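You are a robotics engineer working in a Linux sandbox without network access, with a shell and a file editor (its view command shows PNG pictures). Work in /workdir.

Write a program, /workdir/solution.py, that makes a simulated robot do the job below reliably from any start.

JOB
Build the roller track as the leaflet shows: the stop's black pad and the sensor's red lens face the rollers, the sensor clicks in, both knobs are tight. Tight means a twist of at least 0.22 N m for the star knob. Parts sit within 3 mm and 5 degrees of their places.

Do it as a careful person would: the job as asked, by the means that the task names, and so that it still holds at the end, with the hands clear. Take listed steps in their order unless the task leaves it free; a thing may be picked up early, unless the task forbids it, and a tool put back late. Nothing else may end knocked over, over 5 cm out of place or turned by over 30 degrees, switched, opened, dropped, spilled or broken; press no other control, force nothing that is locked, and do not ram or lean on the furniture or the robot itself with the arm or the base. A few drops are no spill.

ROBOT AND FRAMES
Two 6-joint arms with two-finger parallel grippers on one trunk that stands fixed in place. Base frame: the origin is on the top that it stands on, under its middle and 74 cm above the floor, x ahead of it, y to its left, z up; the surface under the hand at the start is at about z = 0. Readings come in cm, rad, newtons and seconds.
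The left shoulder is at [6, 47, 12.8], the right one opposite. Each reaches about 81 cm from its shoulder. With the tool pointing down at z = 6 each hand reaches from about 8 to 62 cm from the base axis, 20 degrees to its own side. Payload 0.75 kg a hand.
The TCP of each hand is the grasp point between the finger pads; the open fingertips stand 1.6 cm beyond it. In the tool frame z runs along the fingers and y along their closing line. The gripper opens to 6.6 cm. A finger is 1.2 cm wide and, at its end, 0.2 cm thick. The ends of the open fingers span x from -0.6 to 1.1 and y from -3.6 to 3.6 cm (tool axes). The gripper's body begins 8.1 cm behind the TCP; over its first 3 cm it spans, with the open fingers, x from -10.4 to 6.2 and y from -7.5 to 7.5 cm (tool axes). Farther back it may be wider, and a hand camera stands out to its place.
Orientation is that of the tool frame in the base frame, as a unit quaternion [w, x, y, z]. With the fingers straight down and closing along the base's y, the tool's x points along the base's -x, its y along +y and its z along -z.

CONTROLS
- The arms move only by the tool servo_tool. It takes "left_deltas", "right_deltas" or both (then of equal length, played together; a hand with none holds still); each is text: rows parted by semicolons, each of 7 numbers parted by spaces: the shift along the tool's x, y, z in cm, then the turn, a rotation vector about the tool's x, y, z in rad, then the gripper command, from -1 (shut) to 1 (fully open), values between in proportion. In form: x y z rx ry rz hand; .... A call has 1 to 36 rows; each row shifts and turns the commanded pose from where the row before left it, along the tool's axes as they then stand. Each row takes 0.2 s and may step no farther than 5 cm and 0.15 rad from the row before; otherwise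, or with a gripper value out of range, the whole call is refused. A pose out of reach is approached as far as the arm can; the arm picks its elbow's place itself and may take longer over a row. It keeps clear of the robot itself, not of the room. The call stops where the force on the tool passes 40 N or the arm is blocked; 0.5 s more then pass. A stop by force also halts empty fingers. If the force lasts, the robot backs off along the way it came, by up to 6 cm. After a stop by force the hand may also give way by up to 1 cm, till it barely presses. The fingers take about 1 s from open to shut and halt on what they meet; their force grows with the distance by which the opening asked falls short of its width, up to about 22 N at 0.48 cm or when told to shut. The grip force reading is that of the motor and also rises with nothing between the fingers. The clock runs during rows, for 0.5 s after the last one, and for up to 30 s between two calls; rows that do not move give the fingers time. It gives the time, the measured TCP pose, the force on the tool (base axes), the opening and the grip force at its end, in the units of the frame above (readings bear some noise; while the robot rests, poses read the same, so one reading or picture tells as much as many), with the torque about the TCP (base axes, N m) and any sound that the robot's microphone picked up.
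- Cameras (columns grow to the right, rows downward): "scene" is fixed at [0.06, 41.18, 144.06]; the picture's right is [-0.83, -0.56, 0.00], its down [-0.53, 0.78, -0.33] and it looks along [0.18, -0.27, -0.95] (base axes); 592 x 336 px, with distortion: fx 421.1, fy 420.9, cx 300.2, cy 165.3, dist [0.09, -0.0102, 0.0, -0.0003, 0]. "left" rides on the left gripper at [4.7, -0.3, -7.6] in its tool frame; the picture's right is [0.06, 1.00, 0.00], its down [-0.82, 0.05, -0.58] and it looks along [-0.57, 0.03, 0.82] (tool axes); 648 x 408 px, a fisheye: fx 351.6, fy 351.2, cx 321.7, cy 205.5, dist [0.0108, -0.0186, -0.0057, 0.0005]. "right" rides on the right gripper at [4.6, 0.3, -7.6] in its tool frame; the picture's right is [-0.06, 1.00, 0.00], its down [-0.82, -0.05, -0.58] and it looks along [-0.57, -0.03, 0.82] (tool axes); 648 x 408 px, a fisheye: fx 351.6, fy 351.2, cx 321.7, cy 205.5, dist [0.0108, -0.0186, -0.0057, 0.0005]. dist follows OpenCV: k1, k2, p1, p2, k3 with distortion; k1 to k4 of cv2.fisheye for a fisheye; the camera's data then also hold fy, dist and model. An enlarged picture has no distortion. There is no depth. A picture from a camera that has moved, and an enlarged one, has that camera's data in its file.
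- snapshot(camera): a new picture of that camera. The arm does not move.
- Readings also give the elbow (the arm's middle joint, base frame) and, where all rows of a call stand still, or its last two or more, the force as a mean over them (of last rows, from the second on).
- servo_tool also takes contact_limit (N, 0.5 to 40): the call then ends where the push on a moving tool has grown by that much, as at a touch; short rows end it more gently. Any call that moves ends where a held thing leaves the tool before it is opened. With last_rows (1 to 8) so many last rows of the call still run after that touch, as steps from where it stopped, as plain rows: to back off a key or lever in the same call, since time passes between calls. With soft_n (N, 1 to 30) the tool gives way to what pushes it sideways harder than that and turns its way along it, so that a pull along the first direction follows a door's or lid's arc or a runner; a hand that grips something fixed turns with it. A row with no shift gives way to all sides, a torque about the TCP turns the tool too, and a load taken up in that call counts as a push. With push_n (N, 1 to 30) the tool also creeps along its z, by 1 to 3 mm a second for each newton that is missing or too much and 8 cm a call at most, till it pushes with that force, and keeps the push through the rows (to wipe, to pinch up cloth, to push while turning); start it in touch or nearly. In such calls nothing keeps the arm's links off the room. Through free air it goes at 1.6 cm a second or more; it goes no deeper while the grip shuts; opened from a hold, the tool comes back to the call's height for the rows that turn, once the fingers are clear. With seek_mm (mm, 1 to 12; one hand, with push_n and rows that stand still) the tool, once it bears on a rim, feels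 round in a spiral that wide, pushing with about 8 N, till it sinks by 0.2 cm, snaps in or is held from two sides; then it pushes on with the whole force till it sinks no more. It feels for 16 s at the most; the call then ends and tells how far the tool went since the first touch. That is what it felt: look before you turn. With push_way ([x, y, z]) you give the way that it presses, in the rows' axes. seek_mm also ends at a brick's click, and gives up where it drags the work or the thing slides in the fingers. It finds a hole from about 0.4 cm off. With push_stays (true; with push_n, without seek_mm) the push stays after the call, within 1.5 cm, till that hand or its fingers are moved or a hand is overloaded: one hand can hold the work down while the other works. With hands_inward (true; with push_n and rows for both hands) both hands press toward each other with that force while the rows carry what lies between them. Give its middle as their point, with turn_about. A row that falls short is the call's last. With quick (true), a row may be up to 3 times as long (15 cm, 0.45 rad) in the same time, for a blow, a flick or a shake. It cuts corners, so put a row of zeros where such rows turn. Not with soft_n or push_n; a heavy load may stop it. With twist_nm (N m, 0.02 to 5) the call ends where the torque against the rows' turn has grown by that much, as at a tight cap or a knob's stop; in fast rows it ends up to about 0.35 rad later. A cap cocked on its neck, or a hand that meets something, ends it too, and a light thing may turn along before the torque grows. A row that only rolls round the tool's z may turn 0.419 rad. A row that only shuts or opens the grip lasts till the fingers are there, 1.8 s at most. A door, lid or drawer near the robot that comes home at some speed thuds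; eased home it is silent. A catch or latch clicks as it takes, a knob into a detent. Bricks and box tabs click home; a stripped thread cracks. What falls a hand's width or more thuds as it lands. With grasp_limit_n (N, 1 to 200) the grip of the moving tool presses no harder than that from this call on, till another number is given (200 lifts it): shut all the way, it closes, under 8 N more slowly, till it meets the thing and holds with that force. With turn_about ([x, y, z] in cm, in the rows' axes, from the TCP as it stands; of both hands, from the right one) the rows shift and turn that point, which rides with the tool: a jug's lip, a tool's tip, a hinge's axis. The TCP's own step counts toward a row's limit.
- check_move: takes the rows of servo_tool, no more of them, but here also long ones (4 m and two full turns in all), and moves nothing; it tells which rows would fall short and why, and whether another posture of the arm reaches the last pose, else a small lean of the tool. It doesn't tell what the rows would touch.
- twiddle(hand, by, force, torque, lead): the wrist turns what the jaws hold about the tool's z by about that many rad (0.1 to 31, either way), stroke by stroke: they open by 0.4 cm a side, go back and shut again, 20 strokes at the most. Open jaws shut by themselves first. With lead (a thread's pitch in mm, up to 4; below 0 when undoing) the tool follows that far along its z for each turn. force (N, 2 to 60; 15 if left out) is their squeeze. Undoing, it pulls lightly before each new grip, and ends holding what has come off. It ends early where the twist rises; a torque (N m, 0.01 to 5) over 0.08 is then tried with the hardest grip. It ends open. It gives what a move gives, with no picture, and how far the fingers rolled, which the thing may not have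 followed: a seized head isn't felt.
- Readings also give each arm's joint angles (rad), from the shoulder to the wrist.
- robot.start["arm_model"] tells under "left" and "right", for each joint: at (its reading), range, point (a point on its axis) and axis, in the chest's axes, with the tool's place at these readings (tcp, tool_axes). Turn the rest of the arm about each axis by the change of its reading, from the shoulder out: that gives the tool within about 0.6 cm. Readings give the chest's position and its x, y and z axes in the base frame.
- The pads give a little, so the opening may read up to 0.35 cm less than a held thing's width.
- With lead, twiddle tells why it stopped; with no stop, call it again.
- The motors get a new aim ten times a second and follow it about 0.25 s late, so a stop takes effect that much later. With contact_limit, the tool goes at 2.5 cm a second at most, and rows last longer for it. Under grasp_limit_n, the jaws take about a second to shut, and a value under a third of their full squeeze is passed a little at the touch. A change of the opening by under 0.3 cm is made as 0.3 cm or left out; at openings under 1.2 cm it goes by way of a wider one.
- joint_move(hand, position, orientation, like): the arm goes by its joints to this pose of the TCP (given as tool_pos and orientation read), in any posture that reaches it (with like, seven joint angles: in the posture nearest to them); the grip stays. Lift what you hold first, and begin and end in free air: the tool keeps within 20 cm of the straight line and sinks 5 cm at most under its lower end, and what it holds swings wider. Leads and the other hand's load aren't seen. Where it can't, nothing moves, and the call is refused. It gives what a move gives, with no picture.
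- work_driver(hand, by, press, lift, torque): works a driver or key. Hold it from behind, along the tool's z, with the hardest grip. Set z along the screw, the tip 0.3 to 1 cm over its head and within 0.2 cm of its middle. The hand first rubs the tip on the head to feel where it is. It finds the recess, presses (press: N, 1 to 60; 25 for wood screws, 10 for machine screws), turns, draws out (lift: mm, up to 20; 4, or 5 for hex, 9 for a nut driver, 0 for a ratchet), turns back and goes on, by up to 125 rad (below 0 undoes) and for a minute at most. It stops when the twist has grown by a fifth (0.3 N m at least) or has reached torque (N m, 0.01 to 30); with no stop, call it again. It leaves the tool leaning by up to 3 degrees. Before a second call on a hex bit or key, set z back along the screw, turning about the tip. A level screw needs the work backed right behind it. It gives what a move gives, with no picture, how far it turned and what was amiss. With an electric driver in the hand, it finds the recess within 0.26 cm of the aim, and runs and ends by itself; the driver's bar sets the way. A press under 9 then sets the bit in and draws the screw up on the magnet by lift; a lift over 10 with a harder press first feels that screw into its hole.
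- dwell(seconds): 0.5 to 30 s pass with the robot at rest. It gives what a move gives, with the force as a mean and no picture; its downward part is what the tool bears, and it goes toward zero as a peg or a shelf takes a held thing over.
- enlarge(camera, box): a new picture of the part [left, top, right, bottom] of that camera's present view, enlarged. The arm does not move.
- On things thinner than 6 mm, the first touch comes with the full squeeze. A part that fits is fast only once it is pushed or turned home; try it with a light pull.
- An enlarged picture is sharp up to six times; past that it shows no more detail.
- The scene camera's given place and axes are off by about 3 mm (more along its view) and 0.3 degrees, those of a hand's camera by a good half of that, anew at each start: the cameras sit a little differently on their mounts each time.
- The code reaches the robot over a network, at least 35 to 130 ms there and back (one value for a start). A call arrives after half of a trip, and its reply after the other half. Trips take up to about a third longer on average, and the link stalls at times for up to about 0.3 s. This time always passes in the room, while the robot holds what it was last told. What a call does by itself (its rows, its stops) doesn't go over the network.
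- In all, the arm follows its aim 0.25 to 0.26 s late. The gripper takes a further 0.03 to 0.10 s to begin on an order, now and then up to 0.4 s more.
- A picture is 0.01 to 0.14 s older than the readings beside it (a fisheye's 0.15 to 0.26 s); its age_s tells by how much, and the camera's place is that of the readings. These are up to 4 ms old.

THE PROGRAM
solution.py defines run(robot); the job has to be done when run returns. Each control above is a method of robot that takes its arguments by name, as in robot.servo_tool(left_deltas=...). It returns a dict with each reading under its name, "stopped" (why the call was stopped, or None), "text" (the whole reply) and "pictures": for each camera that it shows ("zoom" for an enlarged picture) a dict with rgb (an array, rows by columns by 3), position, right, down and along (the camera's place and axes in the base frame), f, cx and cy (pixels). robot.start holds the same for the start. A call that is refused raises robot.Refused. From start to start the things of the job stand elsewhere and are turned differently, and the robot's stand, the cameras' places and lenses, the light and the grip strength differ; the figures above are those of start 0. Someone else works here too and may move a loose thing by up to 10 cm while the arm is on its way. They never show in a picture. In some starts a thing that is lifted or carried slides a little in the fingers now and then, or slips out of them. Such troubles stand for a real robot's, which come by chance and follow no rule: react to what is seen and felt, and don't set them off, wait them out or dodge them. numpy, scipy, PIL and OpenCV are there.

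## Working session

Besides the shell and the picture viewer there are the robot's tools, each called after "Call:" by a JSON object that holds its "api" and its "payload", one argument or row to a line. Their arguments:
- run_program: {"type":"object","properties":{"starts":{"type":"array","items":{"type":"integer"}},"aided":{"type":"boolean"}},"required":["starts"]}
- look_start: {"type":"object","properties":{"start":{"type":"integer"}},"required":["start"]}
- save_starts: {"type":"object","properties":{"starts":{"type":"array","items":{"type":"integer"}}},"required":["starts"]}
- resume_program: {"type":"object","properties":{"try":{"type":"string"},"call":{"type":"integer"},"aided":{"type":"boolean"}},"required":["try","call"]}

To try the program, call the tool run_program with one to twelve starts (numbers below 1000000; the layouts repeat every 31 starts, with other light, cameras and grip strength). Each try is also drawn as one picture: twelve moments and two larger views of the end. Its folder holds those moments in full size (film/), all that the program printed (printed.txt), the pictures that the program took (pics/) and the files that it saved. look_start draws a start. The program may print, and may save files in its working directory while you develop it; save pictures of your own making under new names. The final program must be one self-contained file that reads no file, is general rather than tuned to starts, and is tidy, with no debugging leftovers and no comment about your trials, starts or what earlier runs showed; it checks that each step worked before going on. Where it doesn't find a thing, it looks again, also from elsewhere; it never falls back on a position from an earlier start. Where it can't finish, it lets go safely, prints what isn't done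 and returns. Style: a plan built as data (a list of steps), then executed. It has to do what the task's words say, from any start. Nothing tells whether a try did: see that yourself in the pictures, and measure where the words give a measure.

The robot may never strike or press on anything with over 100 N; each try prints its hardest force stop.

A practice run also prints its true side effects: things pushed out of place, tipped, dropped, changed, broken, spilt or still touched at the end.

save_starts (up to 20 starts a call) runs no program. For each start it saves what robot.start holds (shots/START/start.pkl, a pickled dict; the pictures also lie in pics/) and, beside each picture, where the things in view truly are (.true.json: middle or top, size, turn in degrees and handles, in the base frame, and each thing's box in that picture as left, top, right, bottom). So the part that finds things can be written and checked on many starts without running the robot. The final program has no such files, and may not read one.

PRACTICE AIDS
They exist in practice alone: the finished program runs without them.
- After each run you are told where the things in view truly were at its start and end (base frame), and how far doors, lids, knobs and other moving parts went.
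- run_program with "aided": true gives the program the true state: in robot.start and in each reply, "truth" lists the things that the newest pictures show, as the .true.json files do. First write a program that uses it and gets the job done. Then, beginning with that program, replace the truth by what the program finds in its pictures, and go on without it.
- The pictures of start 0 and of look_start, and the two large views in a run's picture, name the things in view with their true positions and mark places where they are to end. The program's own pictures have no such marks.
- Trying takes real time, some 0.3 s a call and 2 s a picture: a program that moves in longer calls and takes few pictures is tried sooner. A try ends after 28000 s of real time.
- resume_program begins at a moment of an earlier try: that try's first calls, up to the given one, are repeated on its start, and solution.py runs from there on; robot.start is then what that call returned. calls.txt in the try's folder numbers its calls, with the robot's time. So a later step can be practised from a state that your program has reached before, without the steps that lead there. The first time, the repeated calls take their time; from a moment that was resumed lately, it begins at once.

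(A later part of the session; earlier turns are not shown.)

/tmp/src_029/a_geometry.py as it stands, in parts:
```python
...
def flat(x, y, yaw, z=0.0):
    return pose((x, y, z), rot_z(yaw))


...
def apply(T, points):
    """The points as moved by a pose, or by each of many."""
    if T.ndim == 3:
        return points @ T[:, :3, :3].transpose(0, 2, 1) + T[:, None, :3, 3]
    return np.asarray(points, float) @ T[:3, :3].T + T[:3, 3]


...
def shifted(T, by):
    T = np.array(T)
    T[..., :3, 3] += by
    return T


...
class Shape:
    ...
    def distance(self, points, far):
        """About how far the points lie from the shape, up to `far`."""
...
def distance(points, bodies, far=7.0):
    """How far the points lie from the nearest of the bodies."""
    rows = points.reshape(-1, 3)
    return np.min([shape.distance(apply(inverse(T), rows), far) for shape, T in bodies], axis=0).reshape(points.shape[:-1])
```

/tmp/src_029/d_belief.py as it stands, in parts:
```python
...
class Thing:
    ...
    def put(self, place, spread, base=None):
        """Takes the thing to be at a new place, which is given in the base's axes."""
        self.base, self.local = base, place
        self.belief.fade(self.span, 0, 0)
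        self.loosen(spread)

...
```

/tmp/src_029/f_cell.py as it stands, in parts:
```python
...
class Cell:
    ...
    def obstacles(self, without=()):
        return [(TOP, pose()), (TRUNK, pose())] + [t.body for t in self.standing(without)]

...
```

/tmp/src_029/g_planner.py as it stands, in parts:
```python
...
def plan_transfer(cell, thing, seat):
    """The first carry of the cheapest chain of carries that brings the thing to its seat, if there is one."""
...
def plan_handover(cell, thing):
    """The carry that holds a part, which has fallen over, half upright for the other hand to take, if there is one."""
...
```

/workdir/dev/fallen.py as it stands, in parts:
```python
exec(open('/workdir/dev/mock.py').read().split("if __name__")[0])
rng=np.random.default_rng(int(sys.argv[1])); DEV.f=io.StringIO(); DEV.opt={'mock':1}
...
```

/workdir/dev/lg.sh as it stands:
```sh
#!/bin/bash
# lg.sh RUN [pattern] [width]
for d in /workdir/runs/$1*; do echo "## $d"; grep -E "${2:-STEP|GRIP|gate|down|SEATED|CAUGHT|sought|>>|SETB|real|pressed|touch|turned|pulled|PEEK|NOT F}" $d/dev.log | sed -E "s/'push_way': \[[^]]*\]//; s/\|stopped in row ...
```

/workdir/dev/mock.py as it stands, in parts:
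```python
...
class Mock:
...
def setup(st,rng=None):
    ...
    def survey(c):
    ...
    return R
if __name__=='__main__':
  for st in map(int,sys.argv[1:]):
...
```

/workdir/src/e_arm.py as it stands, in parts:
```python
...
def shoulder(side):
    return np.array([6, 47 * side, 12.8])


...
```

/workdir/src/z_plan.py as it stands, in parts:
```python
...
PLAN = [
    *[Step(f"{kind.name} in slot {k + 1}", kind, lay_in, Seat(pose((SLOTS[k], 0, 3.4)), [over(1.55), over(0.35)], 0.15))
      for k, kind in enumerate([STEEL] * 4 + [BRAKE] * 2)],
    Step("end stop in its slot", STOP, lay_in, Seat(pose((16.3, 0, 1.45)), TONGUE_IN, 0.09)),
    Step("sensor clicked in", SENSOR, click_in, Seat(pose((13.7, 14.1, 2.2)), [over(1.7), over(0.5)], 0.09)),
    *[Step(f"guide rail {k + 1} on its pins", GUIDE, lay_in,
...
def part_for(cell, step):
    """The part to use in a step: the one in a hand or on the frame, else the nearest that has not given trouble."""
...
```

Call:
{"api": "run_program", "payload": {
  "starts": [63,65,67,68,69,70,71,72],
  "aided": true
}}

```text
start 63: the program ran to its end; ended at 1240 s after 785 calls; force stops 0; side effects: none; picture: runs/030_start63/film.png
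truly, at the start (base frame, cm): track frame middle [27.0, 3.8, 3.2], turned -3.0 degrees; steel roller middle [34.8, 34.6, 2.2], turned -89.0 degrees; steel roller middle [36.0, -18.1, 2.2], turned -89.0 degrees; steel roller middle [35.1, 23.4, 2.2], turned -89.0 degrees; steel roller middle [36.1, -29.3, 2.2], turned -89.0 degrees; brake roller middle [35.0, 29.0, 2.2], turned -89.0 degrees; brake roller middle [36.0, -23.7, 2.2], turned -89.0 degrees; end stop middle [40.6, -46.9, 2.5], turned -171.0 degrees; guide rail middle [54.6, 44.0, 0.8], turned -7.0 degrees; guide rail middle [51.9, -15.6, 0.8], turned 93.0 degrees; star knob middle [53.7, 33.6, 1.3], turned -86.0 degrees; star knob middle [53.2, 25.2, 1.3], turned 102.0 degrees; photo sensor middle [61.9, -34.9, 1.0], turned 66.0 degrees; roller cradle middle [36.0, -23.7, 1.3], turned -89.0 degrees; roller cradle middle [35.0, 28.9, 1.3], turned -89.0 degrees; leaflet middle [68.7, 5.3, 13.3], turned -92.0 degrees
truly, at the end (base frame, cm): track frame middle [27.0, 3.7, 3.2], turned -3.0 degrees; steel roller middle [22.3, 2.6, 3.4], turned 177.0 degrees; steel roller middle [17.8, 2.9, 3.4], turned -3.0 degrees; steel roller middle [13.2, 3.2, 3.4], turned 177.0 degrees; steel roller middle [27.0, 2.4, 3.4], turned -3.0 degrees; brake roller middle [36.1, 1.8, 3.4], turned 177.0 degrees; brake roller middle [31.6, 2.1, 3.4], turned -3.0 degrees; end stop middle [40.8, 1.5, 3.9], turned -3.0 degrees; guide rail middle [24.0, -8.9, 4.9], turned 177.0 degrees; guide rail middle [25.3, 13.8, 4.9], turned -3.0 degrees; star knob middle [24.0, -8.9, 6.9], turned -154.0 degrees; star knob middle [25.3, 13.8, 6.9], turned 161.0 degrees; photo sensor middle [39.1, 16.0, 4.3], turned -3.0 degrees; roller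 cradle middle [34.9, 29.1, 1.3], turned -89.0 degrees; roller cradle middle [36.0, -23.8, 1.3], turned -89.0 degrees
The roller track is built.

start 65: the program ran to its end; ended at 2139 s after 965 calls; force stops 0; side effects: none; picture: runs/030_start65/film.png
truly, at the start (base frame, cm): track frame middle [33.4, 2.1, 3.2], turned -91.0 degrees; steel roller middle [36.9, 36.5, 2.2], turned -96.0 degrees; steel roller middle [31.7, -19.2, 2.2], turned -88.0 degrees; steel roller middle [35.8, 25.3, 2.2], turned -96.0 degrees; steel roller middle [32.1, -30.4, 2.2], turned -88.0 degrees; brake roller middle [36.4, 30.9, 2.2], turned -96.0 degrees; brake roller middle [31.9, -24.8, 2.2], turned -88.0 degrees; end stop middle [34.6, -47.3, 2.5], turned -83.0 degrees; guide rail middle [54.3, 26.2, 0.8], turned -85.0 degrees; guide rail middle [54.5, -7.2, 0.8], turned -95.0 degrees; star knob middle [37.5, 51.8, 1.3], turned -20.0 degrees; star knob middle [62.7, 37.5, 1.3], turned 93.0 degrees; photo sensor middle [56.2, -29.4, 1.0], turned 133.0 degrees; roller cradle middle [36.3, 30.8, 1.3], turned -96.0 degrees; roller cradle middle [31.9, -24.9, 1.3], turned -88.0 degrees; leaflet middle [68.7, -2.6, 13.3], turned -92.0 degrees
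truly, at the end (base frame, cm): track frame middle [33.4, 2.1, 3.2], turned -91.0 degrees; steel roller middle [32.1, 11.2, 3.4], turned -91.0 degrees; steel roller middle [32.2, 6.6, 3.4], turned 89.0 degrees; steel roller middle [32.3, 15.9, 3.4], turned -91.0 degrees; steel roller middle [32.1, 2.0, 3.4], turned 89.0 degrees; brake roller middle [31.8, -7.1, 3.4], turned 89.0 degrees; brake roller middle [31.9, -2.5, 3.4], turned -91.0 degrees; end stop middle [31.9, -11.8, 3.9], turned -91.0 degrees; guide rail middle [54.3, 26.2, 0.8], turned -85.0 degrees; guide rail middle [54.5, -7.2, 0.8], turned -95.0 degrees; star knob middle [37.5, 51.8, 1.3], turned -20.0 degrees; star knob middle [62.7, 37.5, 1.3], turned 93.0 degrees; photo sensor middle [6.2, -14.8, 1.0], turned -151.0 degrees; roller cradle middle [36.3, 30.8, 1.3], turned -96.0 degrees; roller cradle middle [31.9, -24.9, 1.3], turned -88.0 degrees
brake roller in slot 5: dropped
sensor clicked in: dropped
sensor clicked in: dropped
sensor clicked in: dropped
sensor clicked in: dropped
sensor clicked in: dropped
sensor clicked in: dropped
sensor clicked in: dropped
sensor clicked in: the sensor has been moved
Not done: sensor clicked in, guide rail 1 on its pins, guide rail 2 on its pins, star knob 1 tight, star knob 2 tight

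start 67: the program ran to its end; ended at 1526 s after 886 calls; force stops 0; side effects: none; picture: runs/030_start67/film.png
truly, at the start (base frame, cm): track frame middle [32.1, -6.9, 3.2], turned -94.0 degrees; steel roller middle [35.9, 27.9, 2.2], turned -88.0 degrees; steel roller middle [33.4, -29.2, 2.2], turned -87.0 degrees; steel roller middle [36.4, 16.7, 2.2], turned -88.0 degrees; steel roller middle [34.1, -40.4, 2.2], turned -87.0 degrees; brake roller middle [36.1, 22.3, 2.2], turned -88.0 degrees; brake roller middle [33.7, -34.8, 2.2], turned -87.0 degrees; end stop middle [29.1, -57.7, 2.5], turned 78.0 degrees; guide rail middle [54.4, 11.1, 0.8], turned -91.0 degrees; guide rail middle [50.8, -25.8, 0.8], turned -89.0 degrees; star knob middle [36.4, 36.2, 1.3], turned -118.0 degrees; star knob middle [17.7, 33.9, 1.3], turned -91.0 degrees; photo sensor middle [64.3, -34.5, 1.0], turned 50.0 degrees; roller cradle middle [33.7, -34.9, 1.3], turned -87.0 degrees; roller cradle middle [36.1, 22.2, 1.3], turned -88.0 degrees
truly, at the end (base frame, cm): track frame middle [32.1, -6.9, 3.2], turned -94.0 degrees; steel roller middle [31.2, 2.3, 3.4], turned -94.0 degrees; steel roller middle [30.9, -2.2, 3.4], turned -94.0 degrees; steel roller middle [31.6, 6.9, 3.4], turned -94.0 degrees; steel roller middle [30.6, -6.9, 3.4], turned -94.0 degrees; brake roller middle [30.0, -16.1, 3.4], turned 86.0 degrees; brake roller middle [30.3, -11.4, 3.4], turned -94.0 degrees; end stop middle [29.6, -20.6, 3.9], turned -94.0 degrees; guide rail middle [42.2, -5.4, 4.9], turned -94.0 degrees; guide rail middle [19.4, -3.7, 4.9], turned -94.0 degrees; star knob middle [42.2, -5.4, 6.9], turned -156.0 degrees; star knob middle [19.4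, -3.8, 7.0], turned -157.0 degrees; photo sensor middle [44.2, -19.2, 4.3], turned -94.0 degrees; roller cradle middle [33.7, -34.8, 1.3], turned -87.0 degrees; roller cradle middle [36.1, 22.3, 1.3], turned -88.0 degrees
brake roller in slot 6: dropped
sensor clicked in: the sensor is not where it was
sensor clicked in: dropped
guide rail 2 on its pins: the guide rail has slipped out
The roller track is built.

start 68: the program ran to its end; ended at 1586 s after 926 calls; force stops 0; side effects: none; picture: runs/030_start68/film.png
truly, at the start (base frame, cm): track frame middle [29.2, 8.7, 3.2], turned -10.0 degrees; steel roller middle [36.5, 43.8, 2.2], turned -96.0 degrees; steel roller middle [30.5, -13.4, 2.2], turned -93.0 degrees; steel roller middle [35.4, 32.6, 2.2], turned -96.0 degrees; steel roller middle [29.8, -24.6, 2.2], turned -93.0 degrees; brake roller middle [36.0, 38.2, 2.2], turned -96.0 degrees; brake roller middle [30.2, -19.0, 2.2], turned -93.0 degrees; end stop middle [27.5, -34.6, 2.5], turned -92.0 degrees; guide rail middle [52.5, 34.4, 0.8], turned 92.0 degrees; guide rail middle [52.3, 0.5, 0.8], turned -97.0 degrees; star knob middle [42.5, 51.2, 1.3], turned -10.0 degrees; star knob middle [59.4, 41.3, 1.3], turned -104.0 degrees; photo sensor middle [51.2, -36.5, 1.0], turned 14.0 degrees; roller cradle middle [30.2, -19.0, 1.3], turned -93.0 degrees; roller cradle middle [36.0, 38.1, 1.3], turned -96.0 degrees; leaflet middle [67.0, 11.9, 13.3], turned -92.0 degrees
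truly, at the end (base frame, cm): track frame middle [28.8, 9.2, 3.2], turned -8.0 degrees; steel roller middle [28.7, 7.7, 3.4], turned 172.0 degrees; steel roller middle [15.0, 9.7, 3.4], turned 171.0 degrees; steel roller middle [19.5, 9.0, 3.4], turned 172.0 degrees; steel roller middle [24.1, 8.4, 3.4], turned -8.0 degrees; brake roller middle [37.7, 6.5, 3.4], turned 172.0 degrees; brake roller middle [33.2, 7.2, 3.4], turned -8.0 degrees; end stop middle [42.4, 5.6, 3.9], turned -8.0 degrees; guide rail middle [28.1, 19.4, 4.9], turned -8.0 degrees; guide rail middle [24.7, -3.2, 4.9], turned 171.0 degrees; star knob middle [28.1, 19.4, 6.9], turned -100.0 degrees; star knob middle [24.7, -3.2, 7.0], turned 140.0 degrees; photo sensor middle [42.1, 20.3, 4.3], turned -9.0 degrees; roller cradle middle [36.0, 38.1, 1.3], turned -96.0 degrees; roller cradle middle [30.2, -19.0, 1.3], turned -93.0 degrees
sensor clicked in: the sensor is not where it was
guide rail 2 on its pins: dropped
star knob 1 tight: the star knob has slipped out
star knob 1 tight: dropped
The roller track is built.

start 69: the program ran to its end; ended at 1798 s after 1056 calls; force stops 0; side effects: none; picture: runs/030_start69/film.png
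truly, at the start (base frame, cm): track frame middle [31.2, -8.2, 3.2], turned -89.0 degrees; steel roller middle [38.3, 30.3, 2.2], turned -92.0 degrees; steel roller middle [34.5, -29.8, 2.2], turned -90.0 degrees; steel roller middle [38.0, 19.1, 2.2], turned -92.0 degrees; steel roller middle [34.5, -41.0, 2.2], turned -90.0 degrees; brake roller middle [38.1, 24.7, 2.2], turned -92.0 degrees; brake roller middle [34.5, -35.4, 2.2], turned -90.0 degrees; end stop middle [38.2, -56.8, 2.5], turned -67.0 degrees; guide rail middle [53.8, 11.3, 0.8], turned -89.0 degrees; guide rail middle [53.3, -22.7, 0.8], turned 99.0 degrees; star knob middle [34.7, 38.1, 1.3], turned -103.0 degrees; star knob middle [41.6, 43.0, 1.3], turned -134.0 degrees; photo sensor middle [60.7, -37.9, 1.0], turned -3.0 degrees; roller cradle middle [34.5, -35.5, 1.3], turned -90.0 degrees; roller cradle middle [38.1, 24.7, 1.3], turned -92.0 degrees; leaflet middle [68.9, -7.0, 13.3], turned -90.0 degrees
truly, at the end (base frame, cm): track frame middle [31.2, -8.2, 3.2], turned -89.0 degrees; steel roller middle [29.6, 0.9, 3.4], turned 91.0 degrees; steel roller middle [29.8, -3.6, 3.4], turned 91.0 degrees; steel roller middle [29.5, 5.5, 3.4], turned 91.0 degrees; steel roller middle [29.8, -8.3, 3.4], turned -89.0 degrees; brake roller middle [30.1, -17.4, 3.4], turned 91.0 degrees; brake roller middle [30.0, -12.8, 3.4], turned 91.0 degrees; end stop middle [30.2, -22.0, 3.9], turned -89.0 degrees; guide rail middle [18.3, -6.1, 4.9], turned -88.0 degrees; guide rail middle [41.1, -5.8, 4.9], turned -89.0 degrees; star knob middle [41.1, -5.7, 6.9], turned -113.0 degrees; star knob middle [18.3, -6.2, 6.9], turned 61.0 degrees; photo sensor middle [44.4, -19.3, 4.3], turned -89.0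 degrees; roller cradle middle [34.5, -35.4, 1.3], turned -90.0 degrees; roller cradle middle [38.1, 24.7, 1.3], turned -92.0 degrees
steel roller in slot 2: the steel roller has slipped out
steel roller in slot 4: dropped
end stop in its slot: the end stop has slipped out
star knob 1 tight: dropped
star knob 1 tight: the star knob is not where it was
The roller track is built.

start 70: the program ran to its end; ended at 937 s after 481 calls; force stops 0; side effects: none; picture: runs/030_start70/film.png
truly, at the start (base frame, cm): track frame middle [35.6, 3.7, 3.2], turned -88.0 degrees; steel roller middle [31.6, 37.4, 2.2], turned -87.0 degrees; steel roller middle [24.5, -22.5, 2.2], turned -91.0 degrees; steel roller middle [32.1, 26.2, 2.2], turned -87.0 degrees; steel roller middle [24.4, -33.7, 2.2], turned -91.0 degrees; brake roller middle [31.9, 31.8, 2.2], turned -87.0 degrees; brake roller middle [24.5, -28.1, 2.2], turned -91.0 degrees; end stop middle [41.6, -48.2, 2.5], turned -68.0 degrees; guide rail middle [53.4, 23.8, 0.8], turned -93.0 degrees; guide rail middle [54.0, -6.5, 0.8], turned -95.0 degrees; star knob middle [21.5, 45.5, 1.3], turned -108.0 degrees; star knob middle [43.5, 50.5, 1.3], turned -91.0 degrees; photo sensor middle [61.4, -27.5, 1.0], turned -147.0 degrees; roller cradle middle [24.5, -28.2, 1.3], turned -91.0 degrees; roller cradle middle [31.9, 31.7, 1.3], turned -87.0 degrees; leaflet middle [68.4, 6.1, 13.3], turned -91.0 degrees
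truly, at the end (base frame, cm): track frame middle [35.6, 3.7, 3.2], turned -88.0 degrees; steel roller middle [33.8, 12.9, 3.4], turned -88.0 degrees; steel roller middle [34.0, 8.3, 3.4], turned 92.0 degrees; steel roller middle [33.8, 17.4, 3.4], turned -88.0 degrees; steel roller middle [34.1, 3.7, 3.4], turned 92.0 degrees; brake roller middle [34.5, -5.6, 3.4], turned 92.0 degrees; brake roller middle [34.3, -1.0, 3.4], turned -88.0 degrees; end stop middle [34.7, -10.2, 3.9], turned -88.0 degrees; guide rail middle [53.4, 23.8, 0.8], turned -93.0 degrees; guide rail middle [54.0, -6.5, 0.8], turned -95.0 degrees; star knob middle [21.5, 45.5, 1.3], turned -108.0 degrees; star knob middle [43.5, 50.5, 1.3], turned -91.0 degrees; photo sensor middle [60.6, -21.2, 1.0], turned -153.0 degrees; roller cradle middle [31.9, 31.6, 1.3], turned -87.0 degrees; roller cradle middle [24.5, -28.1, 1.3], turned -91.0 degrees
brake roller in slot 6: the brake roller has slipped out
sensor clicked in: the sensor is not where it was
sensor clicked in: no way is seen to bring the sensor to its place
sensor clicked in: no way is seen to bring the sensor to its place
sensor clicked in: no way is seen to bring the sensor to its place
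sensor clicked in: no way is seen to bring the sensor to its place
sensor clicked in: no way is seen to bring the sensor to its place
sensor clicked in: no way is seen to bring the sensor to its place
sensor clicked in: no way is seen to bring the sensor to its place
Not done: sensor clicked in, guide rail 1 on its pins, guide rail 2 on its pins, star knob 1 tight, star knob 2 tight

start 71: the program ran to its end; ended at 1618 s after 980 calls; force stops 0; side effects: none; picture: runs/030_start71/film.png
truly, at the start (base frame, cm): track frame middle [33.3, 5.3, 3.2], turned -90.0 degrees; steel roller middle [30.6, 40.2, 2.2], turned -90.0 degrees; steel roller middle [32.7, -19.5, 2.2], turned -88.0 degrees; steel roller middle [30.7, 29.0, 2.2], turned -90.0 degrees; steel roller middle [33.1, -30.7, 2.2], turned -88.0 degrees; brake roller middle [30.7, 34.6, 2.2], turned -90.0 degrees; brake roller middle [32.9, -25.1, 2.2], turned -88.0 degrees; end stop middle [28.4, -45.1, 2.5], turned -125.0 degrees; guide rail middle [58.1, 36.2, 0.8], turned -112.0 degrees; guide rail middle [51.6, 1.0, 0.8], turned -87.0 degrees; star knob middle [35.0, 50.0, 1.3], turned 17.0 degrees; star knob middle [44.9, 47.6, 1.3], turned 176.0 degrees; photo sensor middle [51.3, -24.3, 1.0], turned -151.0 degrees; roller cradle middle [32.9, -25.1, 1.3], turned -88.0 degrees; roller cradle middle [30.7, 34.6, 1.3], turned -90.0 degrees; leaflet middle [68.8, 0.0, 13.3], turned -88.0 degrees
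truly, at the end (base frame, cm): track frame middle [33.2, 5.3, 3.2], turned -90.0 degrees; steel roller middle [31.7, 14.5, 3.4], turned -90.0 degrees; steel roller middle [31.9, 9.9, 3.4], turned 90.0 degrees; steel roller middle [31.8, 19.1, 3.4], turned -90.0 degrees; steel roller middle [31.9, 5.2, 3.4], turned -90.0 degrees; brake roller middle [31.8, -3.9, 3.4], turned 90.0 degrees; brake roller middle [31.8, 0.7, 3.4], turned -90.0 degrees; end stop middle [31.7, -8.6, 3.9], turned -90.0 degrees; guide rail middle [20.4, 7.5, 4.9], turned -90.0 degrees; guide rail middle [43.2, 7.5, 4.9], turned -90.0 degrees; star knob middle [20.4, 7.5, 6.9], turned 60.0 degrees; star knob middle [43.2, 7.6, 7.0], turned 45.0 degrees; photo sensor middle [46.2, -6.1, 4.3], turned -90.0 degrees; roller cradle middle [30.6, 34.6, 1.3], turned -90.0 degrees; roller cradle middle [32.9, -25.2, 1.3], turned -88.0 degrees
steel roller in slot 2: dropped
brake roller in slot 6: dropped
sensor clicked in: dropped
sensor clicked in: dropped
guide rail 2 on its pins: dropped
star knob 2 tight: dropped
The roller track is built.

start 72: the program ran to its end; ended at 1425 s after 887 calls; force stops 0; side effects: none; picture: runs/030_start72/film.png
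truly, at the start (base frame, cm): track frame middle [34.5, 3.9, 3.2], turned -94.0 degrees; steel roller middle [30.0, 37.1, 2.2], turned -93.0 degrees; steel roller middle [27.0, -19.7, 2.2], turned -96.0 degrees; steel roller middle [29.3, 26.0, 2.2], turned -93.0 degrees; steel roller middle [25.8, -30.8, 2.2], turned -96.0 degrees; brake roller middle [29.6, 31.6, 2.2], turned -93.0 degrees; brake roller middle [26.4, -25.3, 2.2], turned -96.0 degrees; end stop middle [46.5, -39.7, 2.5], turned 169.0 degrees; guide rail middle [55.4, 27.4, 0.8], turned 90.0 degrees; guide rail middle [55.3, -7.1, 0.8], turned -88.0 degrees; star knob middle [52.3, 45.5, 1.3], turned -76.0 degrees; star knob middle [26.2, 53.5, 1.3], turned -8.0 degrees; photo sensor middle [49.3, -19.8, 1.0], turned -137.0 degrees; roller cradle middle [26.4, -25.3, 1.3], turned -96.0 degrees; roller cradle middle [29.6, 31.5, 1.3], turned -93.0 degrees; leaflet middle [69.3, 3.4, 13.3], turned -91.0 degrees
truly, at the end (base frame, cm): track frame middle [34.5, 3.8, 3.2], turned -94.0 degrees; steel roller middle [33.8, 13.0, 3.4], turned -94.0 degrees; steel roller middle [33.4, 8.5, 3.4], turned -94.0 degrees; steel roller middle [34.1, 17.6, 3.4], turned -94.0 degrees; steel roller middle [33.1, 3.9, 3.4], turned -94.0 degrees; brake roller middle [32.5, -5.3, 3.4], turned 86.0 degrees; brake roller middle [32.7, -0.7, 3.4], turned 86.0 degrees; end stop middle [32.2, -9.9, 3.9], turned -94.0 degrees; guide rail middle [21.9, 7.0, 4.9], turned -94.0 degrees; guide rail middle [44.6, 5.3, 4.9], turned -94.0 degrees; star knob middle [44.6, 5.3, 6.9], turned -168.0 degrees; star knob middle [21.9, 7.0, 6.9], turned -117.0 degrees; photo sensor middle [46.6, -8.5, 4.3], turned -94.0 degrees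; roller cradle middle [29.6, 31.6, 1.3], turned -93.0 degrees; roller cradle middle [26.4, -25.3, 1.3], turned -97.0 degrees
brake roller in slot 5: dropped
brake roller in slot 5: dropped
end stop in its slot: dropped
The roller track is built.
```

```bash
cd /workdir && for s in 63 67 68 69 71 72; do echo -n "$s: "; grep UNTWIST runs/030_start$s/dev.log | awk '{printf "%s ", $4}'; echo; done; bash dev/lg.sh 030_start70 'STEP.* [1-9]$|SETB|CAUGHT|STRAY|NOT F|heard|plan sensor|guess ' 170 | head -40;  bash dev/lg.sh 030_start65 'SETB|CAUGHT|STRAY|NOT F|heard|plan sensor|DROP' 230
```

```text
63: -0.40 -0.25 -0.32 -0.22 -0.30 -0.22 -0.28 -0.30 -0.25 -0.31 -0.35 -0.21 -0.28 -0.31 -0.21 -0.33 -0.29 -0.34 -0.26 -0.25 -0.30 -0.23 -0.20 -0.23 -0.26 -0.23 -0.28 -0.25 -0.23 -0.23 -0.21 -0.22 -0.18 -0.25 -0.21 -0.20 -0.21 -0.23 -0.20 -0.21 -0.14 -0.12 -0.15 -0.21 -0.19 
67: -0.32 -0.33 -0.29 -0.28 -0.30 -0.27 -0.26 -0.24 -0.23 -0.23 -0.20 -0.26 -0.21 -0.23 -0.23 -0.19 -0.21 -0.18 -0.21 -0.23 -0.21 -0.18 -0.20 -0.20 -0.16 -0.19 -0.19 -0.17 -0.20 -0.17 -0.15 -0.17 -0.17 -0.16 -0.13 -0.14 -0.15 -0.13 -0.12 -0.13 -0.11 -0.09 -0.09 -0.06 -0.12 
68: -0.38 -0.31 -0.38 -0.34 -0.26 -0.34 -0.34 -0.31 -0.26 -0.29 -0.26 -0.29 -0.27 -0.29 -0.27 -0.22 -0.22 -0.24 -0.21 -0.20 -0.22 -0.20 -0.15 -0.21 -0.19 -0.15 -0.16 -0.16 -0.18 -0.16 -0.16 -0.15 -0.16 -0.15 -0.17 -0.13 -0.14 -0.08 -0.11 -0.11 -0.16 -0.13 -0.08 -0.10 -0.12 
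69: -0.45 -0.27 -0.18 -0.26 -0.26 -0.29 -0.27 -0.25 -0.27 -0.24 -0.22 -0.21 -0.23 -0.23 -0.20 -0.27 -0.32 -0.25 -0.29 -0.26 -0.24 -0.26 -0.29 -0.21 -0.20 -0.24 -0.26 -0.26 -0.26 -0.22 -0.16 -0.27 -0.25 -0.28 -0.25 -0.26 -0.18 -0.21 -0.25 -0.27 -0.26 -0.25 -0.18 -0.24 -0.23 
71: -0.38 -0.27 -0.25 -0.37 -0.37 -0.24 -0.35 -0.22 -0.35 -0.24 -0.20 -0.32 -0.23 -0.29 -0.19 -0.32 -0.31 -0.21 -0.28 -0.19 -0.26 -0.23 -0.26 -0.26 -0.21 -0.25 -0.23 -0.28 -0.22 -0.22 -0.19 -0.23 -0.23 -0.21 -0.23 -0.13 -0.20 -0.19 -0.16 -0.18 -0.18 -0.21 -0.16 -0.16 -0.14 
72: -0.45 -0.35 -0.29 -0.28 -0.26 -0.36 -0.27 -0.22 -0.21 -0.24 -0.25 -0.24 -0.23 -0.34 -0.36 -0.22 -0.29 -0.31 -0.26 -0.30 -0.31 -0.24 -0.31 -0.33 -0.31 -0.26 -0.27 -0.20 -0.24 -0.29 -0.28 -0.24 -0.24 -0.23 -0.22 -0.19 -0.25 -0.25 -0.24 -0.27 -0.23 -0.18 -0.18 -0.21 -0.17 
## /workdir/runs/030_start70
99|209    guess 25 m0.67 n104 [42.4  51.06  2.34] up [ 0.03  0.04 -1.  ] e[-1.1   0.56  1.04]
99|209    guess 6 m0.51 n81 [42.45 51.04  1.17] up [ 0.03 -0.04  1.  ] e[-1.05  0.54 -0.13]
99|209    guess 3 m0.46 n90 [42.42 51.03  1.18] up [ 0.03 -0.03  1.  ] e[-1.08  0.53 -0.12]
99|209    guess 2 m0.44 n103 [42.56 50.9   2.09] up [-0.35  0.71  0.61] e[-0.94  0.4   0.79]
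99|209 fit#36 guess left z x0.3 star knob m0.68 n104 d0.02/0.0 e[-1.1   0.56  1.04]
102|229    guess 51 m0.71 n181 [42.47 50.99  2.17] up [ 0. -0. -1.] e[-1.03  0.49  0.87]
102|229    guess 41 m0.70 n150 [42.47 51.    1.05] up [ 0.01 -0.02  1.  ] e[-1.03  0.5  -0.25]
102|229    guess 37 m0.66 n159 [42.46 50.99  1.06] up [ 0.01 -0.01  1.  ] e[-1.04  0.49 -0.24]
102|229    guess 0 m0.44 n152 [42.5  50.94  2.33] up [-0.06 -0.18 -0.98] e[-1.    0.44  1.03]
102|229 fit#37 guess left z x0.5 star knob m0.75 n77 d0.06/0.1 e[-1.03  0.49  0.87]
106|242    guess 56 m0.63 n267 [42.47 50.98  2.19] up [ 0. -0. -1.] e[-1.03  0.48  0.89]
106|242    guess 51 m0.65 n219 [42.47 50.99  1.07] up [ 0.01 -0.02  1.  ] e[-1.03  0.49 -0.23]
106|242    guess 48 m0.63 n229 [42.47 50.99  1.08] up [ 0.01 -0.01  1.  ] e[-1.03  0.49 -0.22]
106|242    guess -4 m0.40 n265 [42.82 50.94  1.45] up [-0.02  0.76  0.65] e[-0.68  0.44  0.15]
106|242 fit#38 guess left z x0.2 star knob m0.46 n86 d0.02/0.0 e[-1.03  0.48  0.89]
287|513 SETBACK the brake roller has slipped out
287|513 ==== STEP brake roller in slot 6 1
297|524    guess 142 m0.92 n274 [31.12 31.95  2.19] up [-0.  0.  1.] e[-0.98  0.45 -0.01]
297|524    guess 141 m0.92 n274 [31.1  31.95  2.12] up [0. 0. 1.] e[-1.    0.45 -0.08]
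297|524 fit#106 guess left z x0.6 brake roller m0.92 n274 d0.03/0.0 e[-0.98  0.45 -0.01]
300|531    guess 256 m0.88 n530 [31.07 31.9   2.19] up [-0.  0.  1.] e[-1.03  0.4  -0.01]
300|531    guess 254 m0.88 n527 [31.07 31.91  2.12] up [ 0. -0.  1.] e[-1.03  0.41 -0.08]
300|531 fit#107 guess left z x1.0 brake roller m0.85 n256 d0.08/0.1 e[-1.03  0.4  -0.01]
304|543    guess 314 m0.81 n776 [31.05 31.89  2.19] up [-0.  0.  1.] e[-1.05  0.39 -0.01]
304|543    guess 312 m0.81 n772 [31.06 31.89  2.14] up [0. 0. 1.] e[-1.04  0.39 -0.06]
304|543 fit#108 guess left z x0.5 brake roller m0.64 n246 d0.04/0.0 e[-1.05  0.39 -0.01]
381|654 plan sensor [('right', 64, '2', [62.0, -29.0]), ('right', 64, '0', [17.0, -7.0]), ('right', 61, '6', [17.0, -7.0]), ('right', 61, '6', [12.0, -12.0]), ('right', 5
388|671 SETBACK the sensor is not where it was
388|671 ==== STEP sensor clicked in 1
396|686    guess 113 m0.90 n228 [ 60.06 -20.56   0.86] up [0.02 1.   0.01] e[-0.54  0.64 -0.14]
396|686    guess 113 m0.89 n228 [ 60.06 -20.56   0.86] up [0.02 1.   0.  ] e[-0.54  0.64 -0.14]
396|686    guess 104 m0.87 n226 [ 60.12 -20.52   0.58] up [0.02 1.   0.05] e[-0.48  0.68 -0.42]
396|686    guess 98 m0.83 n228 [ 60.05 -20.56   0.88] up [-0.02  1.   -0.  ] e[-0.55  0.64 -0.12]
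396|686 fit#138 guess right z x0.1 sensor m0.90 n228 d0.00/0.0 e[-0.54  0.64 -0.14]
399|700    guess 240 m0.91 n476 [ 59.99 -20.47   0.82] up [0.02 1.   0.01] e[-0.61  0.73 -0.18]
399|700    guess 239 m0.91 n476 [ 59.99 -20.48   0.82] up [0.02 1.   0.01] e[-0.61  0.72 -0.18]
399|700    guess 201 m0.83 n479 [ 60.03 -20.41   0.58] up [0.02 1.   0.05] e[-0.57  0.79 -0.42]
399|700    guess 200 m0.82 n481 [ 59.99 -20.48   0.84] up [-0.02  1.   -0.  ] e[-0.61  0.72 -0.16]
399|700 fit#139 guess right z x1.1 sensor m0.88 n249 d0.08/0.1 e[-0.61  0.73 -0.18]
## /workdir/runs/030_start65
201|333 DROP brake roller [ 32.17 -24.78  10.6 ] in frame [29.31  0.04 10.53]
203|336 SETBACK dropped
322|521 plan sensor [('right', 65, '2', [55.0, -31.0]), ('right', 65, '0', [10.0, -22.0]), ('right', 61, '6', [10.0, -22.0]), ('right', 61, '6', [12.0, -14.0]), ('right', 53, '0', [12.0, -14.0]), ('right', 53, '0', [46.0, -10.0])]
336|548 plan sensor [('right', 96, '0', [55.0, -31.0]), ('right', 96, '0', [10.0, -22.0]), ('right', 61, '6', [10.0, -22.0]), ('right', 61, '6', [12.0, -14.0]), ('right', 53, '0', [12.0, -14.0]), ('right', 53, '0', [46.0, -10.0])]
349|585 plan sensor [('right', 61, '6', [10.0, -22.0]), ('right', 61, '6', [12.0, -14.0]), ('right', 53, '0', [12.0, -14.0]), ('right', 53, '0', [47.0, -10.0])]
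362|603 plan sensor [('right', 96, '0', [10.0, -21.0]), ('right', 96, '6', [12.0, -14.0]), ('right', 53, '0', [12.0, -14.0]), ('right', 53, '0', [47.0, -10.0])]
364|610 DROP sensor [ 12.46 -19.08  10.25] in frame [ 23.91 -19.7   10.32]
366|612 SETBACK dropped
382|654 plan sensor [('right', 64, '0', [15.0, -17.0]), ('right', 64, '0', [10.0, -22.0]), ('right', 61, '6', [10.0, -22.0]), ('right', 61, '6', [12.0, -14.0]), ('right', 53, '0', [12.0, -14.0]), ('right', 53, '0', [47.0, -10.0])]
395|678 plan sensor [('right', 96, '0', [15.0, -18.0]), ('right', 96, '0', [10.0, -22.0]), ('right', 61, '6', [10.0, -22.0]), ('right', 61, '6', [12.0, -14.0]), ('right', 53, '0', [12.0, -14.0]), ('right', 53, '0', [47.0, -10.0])]
406|702 plan sensor [('right', 61, '6', [10.0, -22.0]), ('right', 61, '6', [12.0, -14.0]), ('right', 53, '0', [12.0, -14.0]), ('right', 53, '0', [47.0, -10.0])]
420|729 plan sensor [('right', 96, '0', [10.0, -22.0]), ('right', 96, '6', [12.0, -14.0]), ('right', 53, '0', [12.0, -14.0]), ('right', 53, '0', [47.0, -10.0])]
433|752 plan sensor [('right', 53, '0', [12.0, -14.0]), ('right', 53, '0', [47.0, -10.0])]
446|769 plan sensor [('right', 96, '0', [12.0, -14.0]), ('right', 96, '0', [47.0, -10.0])]
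447|773 DROP sensor [29.49 -6.57 11.47] in frame [11.08 -2.99 11.48]
449|776 SETBACK dropped
597|1204 plan sensor [('left', 36, '3', [28.0, -6.0]), ('left', 36, '8', [12.0, 8.0]), ('right', 52, '0', [12.0, 8.0]), ('right', 52, '0', [47.0, -10.0])]
610|1225 plan sensor [('left', 96, '0', [28.0, -6.0]), ('left', 96, '7', [12.0, 8.0]), ('right', 52, '0', [12.0, 8.0]), ('right', 52, '0', [47.0, -10.0])]
611|1228 DROP sensor [25.01 -3.15 13.6 ] in frame [ 7.74 -7.57 13.6 ]
613|1232 SETBACK dropped
719|1561 plan sensor [('right', 84, '4', [24.0, -5.0]), ('right', 84, '7', [12.0, -14.0]), ('right', 52, '0', [12.0, -14.0]), ('right', 52, '0', [47.0, -10.0])]
732|1593 plan sensor [('right', 96, '0', [24.0, -5.0]), ('right', 96, '5', [12.0, -14.0]), ('right', 52, '0', [12.0, -14.0]), ('right', 52, '0', [47.0, -10.0])]
734|1601 DROP sensor [16.39 -8.74  9.38] in frame [ 13.52 -16.07   9.42]
736|1604 SETBACK dropped
751|1647 plan sensor [('right', 61, '6', [1.0, -8.0]), ('right', 61, '6', [12.0, -14.0]), ('right', 53, '0', [12.0, -14.0]), ('right', 53, '0', [47.0, -10.0])]
770|1677 plan sensor [('right', 96, '0', [1.0, -8.0]), ('right', 96, '6', [12.0, -14.0]), ('right', 53, '0', [12.0, -14.0]), ('right', 53, '0', [47.0, -10.0])]
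783|1701 plan sensor [('right', 53, '0', [12.0, -14.0]), ('right', 53, '0', [47.0, -10.0])]
796|1718 plan sensor [('right', 96, '0', [12.0, -14.0]), ('right', 96, '0', [47.0, -10.0])]
797|1719 DROP sensor [ 11.85 -13.89   8.18] in frame [ 18.76 -20.5    8.25]
799|1722 SETBACK dropped
815|1767 plan sensor [('right', 93, '3', [13.0, -14.0]), ('right', 93, '3', [12.0, -16.0]), ('right', 91, '7', [12.0, -16.0]), ('right', 91, '9', [12.0, -22.0]), ('right', 54, '0', [12.0, -22.0]), ('right', 54, '0', [47.0, -10.0])
828|1790 plan sensor [('right', 96, '0', [13.0, -15.0]), ('right', 96, '1', [12.0, -16.0]), ('right', 91, '7', [12.0, -16.0]), ('right', 91, '9', [12.0, -22.0]), ('right', 54, '0', [12.0, -22.0]), ('right', 54, '0', [47.0, -10.0])
839|1815 plan sensor [('right', 91, '7', [12.0, -16.0]), ('right', 91, '9', [12.0, -22.0]), ('right', 54, '0', [12.0, -22.0]), ('right', 54, '0', [47.0, -10.0])]
853|1838 plan sensor [('right', 96, '0', [12.0, -16.0]), ('right', 96, '7', [12.0, -22.0]), ('right', 54, '0', [12.0, -22.0]), ('right', 54, '0', [47.0, -10.0])]
865|1864 plan sensor [('right', 54, '0', [12.0, -22.0]), ('right', 54, '0', [47.0, -10.0])]
879|1887 plan sensor [('right', 96, '0', [12.0, -22.0]), ('right', 96, '0', [47.0, -10.0])]
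880|1892 DROP sensor [ 31.98 -10.13  15.08] in frame [14.53 -0.4  15.06]
882|1895 SETBACK dropped
912|1984 plan sensor [('right', 83, '3', [36.0, -8.0]), ('right', 83, '3', [10.0, -17.0]), ('right', 76, '7', [10.0, -17.0]), ('right', 76, '6', [12.0, -14.0]), ('right', 52, '0', [12.0, -14.0]), ('right', 52, '0', [47.0, -10.0])]
929|2020 plan sensor [('right', 96, '0', [36.0, -8.0]), ('right', 96, '1', [10.0, -17.0]), ('right', 76, '7', [10.0, -17.0]), ('right', 76, '6', [12.0, -14.0]), ('right', 52, '0', [12.0, -14.0]), ('right', 52, '0', [47.0, -10.0])]
931|2034 DROP sensor [ 11.74 -17.84   8.22] in frame [ 22.7  -20.52   8.25]
933|2037 SETBACK dropped
949|2087 plan sensor [('right', 69, '13', [8.0, -17.0]), ('right', 69, '9', [13.0, -28.0]), ('right', 60, '5', [13.0, -28.0]), ('right', 60, '7', [12.0, -18.0]), ('right', 52, '0', [12.0, -18.0]), ('right', 52, '0', [47.0, -10.0])
963|2126 STRAY sensor 0.43 -> 0.88, 1.0 -> 58.5
963|2126 SETBACK the sensor has been moved
```

```bash
cd /workdir && for f in $(grep -l -E 'not where it was|has been moved' runs/0[12]*/dev.log runs/03*/dev.log); do echo "## $f"; grep -E 'not where it was|has been moved| plan ' $f | grep -B1 -A1 -E 'not where it was|has been moved' | cut -c1-110; done 2>/dev/null | head -90
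```

```text
## runs/017_start12/dev.log
129|251 plan guide rail [('left', 11, '0', [52.0, 12.0]), ('left', 11, '0', [25.0, 2.0])]
141|270 SETBACK the guide rail is not where it was
141|270 plan guide rail [('left', 9, '0', [52.0, 20.0]), ('left', 9, '0', [25.0, 2.0])]
## runs/017_start3/dev.log
156|308 plan guide rail [('right', 57, '3', [55.0, -7.0]), ('right', 57, '3', [44.0, 4.0])]
167|336 SETBACK the frame is not where it was
167|336 plan guide rail [('right', 57, '3', [55.0, -7.0]), ('right', 57, '3', [44.0, 4.0])]
## runs/017_start4/dev.log
91|207 plan sensor [('right', 35, '1', [68.0, -35.0]), ('right', 35, '1', [43.0, -19.0]), ('right', 33, '5', [
142|321 SETBACK the steel roller is not where it was
142|321 plan sensor [('right', 35, '1', [66.0, -35.0]), ('right', 35, '1', [43.0, -19.0]), ('right', 33, '5', 
194|435 SETBACK the steel roller is not where it was
194|435 plan sensor [('right', 35, '1', [66.0, -35.0]), ('right', 35, '1', [43.0, -19.0]), ('right', 33, '5', 
245|550 SETBACK the steel roller is not where it was
245|550 plan guide rail [('right', 63, '0', [54.0, -25.0]), ('right', 63, '0', [32.0, -16.0])]
## runs/021_start0/dev.log
116|200 plan steel roller [('right', 147, '0', [27.0, -22.0]), ('right', 147, '0', [27.0, 8.0])]
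127|219 SETBACK the steel roller is not where it was
132|228 plan steel roller [('right', 146, '0', [27.0, -22.0]), ('right', 146, '0', [27.0, 8.0])]
--
300|502 plan sensor [('right', 40, '0', [67.0, -24.0]), ('right', 40, '6', [11.0, -17.0]), ('right', 25, '0', 
307|515 SETBACK the frame is not where it was
311|523 plan sensor [('right', 40, '0', [33.0, -43.0]), ('right', 40, '6', [11.0, -17.0]), ('right', 25, '0', 
316|532 SETBACK the frame is not where it was
320|541 plan sensor [('right', 40, '0', [32.0, -43.0]), ('right', 40, '6', [11.0, -17.0]), ('right', 25, '0', 
325|550 SETBACK the frame is not where it was
329|558 plan sensor [('right', 40, '0', [33.0, -43.0]), ('right', 40, '6', [11.0, -17.0]), ('right', 25, '0', 
334|567 SETBACK the frame is not where it was
338|575 plan sensor [('right', 40, '0', [32.0, -43.0]), ('right', 40, '6', [11.0, -17.0]), ('right', 25, '0', 
343|584 SETBACK the frame is not where it was
347|593 plan sensor [('right', 40, '0', [32.0, -43.0]), ('right', 40, '6', [11.0, -17.0]), ('right', 25, '0', 
352|601 SETBACK the frame is not where it was
356|610 plan sensor [('right', 40, '0', [32.0, -43.0]), ('right', 40, '4', [11.0, -17.0]), ('right', 25, '0', 
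361|618 SETBACK the frame is not where it was
365|627 plan sensor [('right', 40, '0', [33.0, -43.0]), ('right', 40, '4', [11.0, -13.0]), ('right', 25, '0', 
## runs/021_start1/dev.log
74|133 plan steel roller [('right', 146, '0', [36.0, -18.0]), ('right', 146, '0', [18.0, 3.0])]
85|154 SETBACK the guide rail is not where it was
91|165 plan steel roller [('right', 146, '0', [36.0, -18.0]), ('right', 146, '0', [18.0, 3.0])]
--
113|196 plan steel roller [('right', 146, '0', [36.0, -18.0]), ('right', 146, '0', [18.0, 3.0])]
125|211 SETBACK the guide rail is not where it was
131|222 plan steel roller [('right', 146, '0', [36.0, -18.0]), ('right', 146, '0', [18.0, 3.0])]
142|239 SETBACK the guide rail is not where it was
148|250 plan steel roller [('right', 146, '0', [36.0, -18.0]), ('right', 146, '0', [18.0, 3.0])]
159|267 SETBACK the guide rail is not where it was
165|279 plan steel roller [('right', 146, '0', [36.0, -18.0]), ('right', 146, '0', [18.0, 3.0])]
176|296 SETBACK the guide rail is not where it was
182|307 plan steel roller [('right', 146, '0', [36.0, -18.0]), ('right', 146, '0', [18.0, 3.0])]
193|324 SETBACK the guide rail is not where it was
199|335 plan steel roller [('right', 146, '0', [36.0, -18.0]), ('right', 146, '0', [18.0, 3.0])]
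210|352 SETBACK the guide rail is not where it was
## runs/021_start5/dev.log
78|168 plan steel roller [('left', 48, '0', [36.0, 17.0]), ('left', 48, '0', [31.0, 7.0])]
89|190 SETBACK the guide rail is not where it was
95|202 plan steel roller [('left', 48, '0', [36.0, 17.0]), ('left', 48, '0', [31.0, 7.0])]
106|220 SETBACK the guide rail is not where it was
112|232 plan steel roller [('left', 48, '0', [36.0, 17.0]), ('left', 48, '0', [31.0, 7.0])]
123|250 SETBACK the guide rail is not where it was
129|262 plan steel roller [('left', 48, '0', [36.0, 17.0]), ('left', 48, '0', [31.0, 7.0])]
## runs/024_start0/dev.log
347|589 plan guide rail [('left', 9, '0', [51.0, 27.0]), ('left', 9, '0', [38.0, 8.0])]
355|605 SETBACK the guide rail is not where it was
363|619 plan guide rail [('right', 79, '5', [56.0, -9.0]), ('right', 79, '4', [38.0, 8.0])]
## runs/024_start3/dev.log
270|458 plan sensor [('right', 37, '2', [55.0, -31.0]), ('right', 37, '0', [10.0, -22.0]), ('right', 33, '6', 
278|479 SETBACK the sensor is not where it was
## runs/024_start4/dev.log
447|745 plan guide rail [('right', 63, '0', [53.0, -25.0]), ('right', 63, '0', [33.0, -16.0])]
455|761 SETBACK the guide rail has been moved
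455|761 plan guide rail [('right', 62, '0', [52.0, -24.0]), ('right', 62, '0', [33.0, -16.0])]
460|775 SETBACK the guide rail is not where it was
467|787 plan guide rail [('right', 62, '0', [53.0, -34.0]), ('right', 62, '0', [33.0, -16.0])]
## runs/026_start1/dev.log
365|586 plan guide rail [('right', 59, '1', [52.0, -15.0]), ('right', 59, '4', [49.0, 1.0]), ('left', 12, '2',
375|616 SETBACK the guide rail is not where it was
383|632 plan guide rail [('left', 50, '8', [53.0, -6.0]), ('left', 50, '5', [26.0, 14.0])]
## runs/026_start15/dev.log
144|250 plan steel roller [('left', 48, '0', [23.0, -1.0]), ('left', 48, '0', [23.0, -1.0])]
156|276 SETBACK the steel roller is not where it was
177|326 plan steel roller [('left', 49, '0', [21.0, -1.0]), ('left', 49, '0', [23.0, -1.0])]
## runs/026_start9/dev.log
284|451 plan sensor [('right', 33, '5', [52.0, -26.0]), ('right', 33, '6', [11.0, -16.0]), ('right', 27, '0', 
291|464 SETBACK the sensor is not where it was
306|495 plan sensor [('right', 37, '0', [50.0, -21.0]), ('right', 37, '0', [9.0, -16.0]), ('right', 33, '6', [
## runs/028_start31/dev.log
387|766 plan guide rail [('left', 9, '0', [11.0, -8.0]), ('left', 9, '0', [38.0, 7.0])]
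396|788 SETBACK the guide rail has been moved
396|788 plan guide rail [('right', 79, '5', [56.0, -9.0]), ('right', 79, '4', [38.0, 7.0])]
```

```bash
cd /workdir && for f in runs/029_start66 runs/030_start67 runs/030_start68 runs/030_start70 runs/024_start0 runs/024_start3; do echo "## $f"; grep -E 'not where it was|has been moved| plan ' $f/dev.log | grep -B1 -A1 -E 'not where it was|has been moved' | cut -c1-110; done 2>/dev/null | head -40
cat > dev/moved.py <<'E'
exec(open('/workdir/dev/mock.py').read().split("if __name__")[0])
rng=np.random.default_rng(int(sys.argv[1])); DEV.f=io.StringIO(); DEV.opt={'mock':1}
res=collections.defaultdict(list); t0=time.time()
while time.time()-t0<float(sys.argv[2]):
    st=rng.integers(16); R=setup(st); c=Cell(R); c.survey(); n=rng.choice([6,7,7,8,9,10,11])
    for step in PLAN[:n]:
        p=part_for(c,step); p.put(step.seat.pose,np.zeros(6),c.frame); p.fitted=True
    step=PLAN[n]; p=part_for(c,step); T0=p.pose; a=p.centre
    for _ in range(200):
        w=rng.uniform(0,6.3); xy=a[:2]+rng.uniform(5,10)*np.array([np.cos(w),np.sin(w)])
        T=flat(*xy,rng.uniform(-.4,.4))@shifted(T0,-a*(1,1,0))
        if distance(apply(T,p.kind.shape.at),c.obstacles([p])[1:]).min()>1 and np.abs(apply(T,p.kind.skin)[:,1]).max()<75: break
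    else: continue
    p.put(T,np.zeros(6)); t=time.time()
    ok=bool(plan_transfer(c,p,step.seat) or plan_handover(c,p)); res[p.kind.name].append(ok)
    if not ok: sys.stdout.write('%d %s at %s reach %.1f room %.1f  %.0fs\n'%(st,p.kind.name,xy,min(np.linalg.norm(xy-shoulder(s)[:2]) for s in(1,-1)),distance(apply(T,p.kind.shape.at),c.obstacles([p])[1:]).min(),time.time()-t))
sys.stdout.write(str({k:(sum(v),len(v)) for k,v in res.items()})+'\n')
E
export OMP_NUM_THREADS=1 OPENBLAS_NUM_THREADS=1; python3 dev/moved.py 1 300 > /tmp/f1 2>&1 & python3 dev/moved.py 2 300 > /tmp/f2 2>&1; wait; cat /tmp/f1 /tmp/f2 | sort -k2,3
```

```text
## runs/029_start66
318|561 plan sensor [('right', 63, '1', [67.0, -35.0]), ('right', 63, '1', [43.0, -19.0]), ('right', 61, '5', 
325|575 SETBACK the sensor is not where it was
339|607 plan sensor [('right', 61, '14', [74.0, -40.0]), ('right', 61, '9', [20.0, -22.0])]
## runs/030_start67
367|614 plan sensor [('left', 12, '6', [48.0, -5.0]), ('left', 12, '8', [12.0, 6.0]), ('right', 53, '0', [12.0
377|644 SETBACK the sensor is not where it was
393|694 plan sensor [('left', 12, '12', [49.0, -11.0]), ('left', 12, '8', [12.0, 6.0]), ('right', 53, '0', [12
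## runs/030_start68
359|602 plan sensor [('right', 61, '5', [50.0, -35.0]), ('right', 61, '7', [12.0, -9.0]), ('left', 4, '0', [12
363|615 SETBACK the sensor is not where it was
376|654 plan sensor [('right', 64, '0', [59.0, -32.0]), ('right', 64, '0', [10.0, -21.0]), ('left', 13, '5', [
## runs/030_start70
381|654 plan sensor [('right', 64, '2', [62.0, -29.0]), ('right', 64, '0', [17.0, -7.0]), ('right', 61, '6', [
388|671 SETBACK the sensor is not where it was
## runs/024_start0
347|589 plan guide rail [('left', 9, '0', [51.0, 27.0]), ('left', 9, '0', [38.0, 8.0])]
355|605 SETBACK the guide rail is not where it was
363|619 plan guide rail [('right', 79, '5', [56.0, -9.0]), ('right', 79, '4', [38.0, 8.0])]
## runs/024_start3
270|458 plan sensor [('right', 37, '2', [55.0, -31.0]), ('right', 37, '0', [10.0, -22.0]), ('right', 33, '6', 
278|479 SETBACK the sensor is not where it was
10 guide rail at [57.36  0.09] reach 69.6 room 1.2  2s
13 guide rail at [57.19 -4.72] reach 66.4 room 1.5  2s
6 guide rail at [47.8   7.75] reach 57.3 room 1.2  14s
6 guide rail at [49.21  6.28] reach 59.4 room 2.8  11s
8 guide rail at [56.5   1.09] reach 68.2 room 1.2  3s
9 guide rail at [66.79 39.18] reach 61.3 room 5.5  1s
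{'star knob': (191, 191), 'guide rail': (128, 131), 'sensor': (3, 3)}
{'guide rail': (143, 146), 'star knob': (190, 190), 'sensor': (6, 6)}
```

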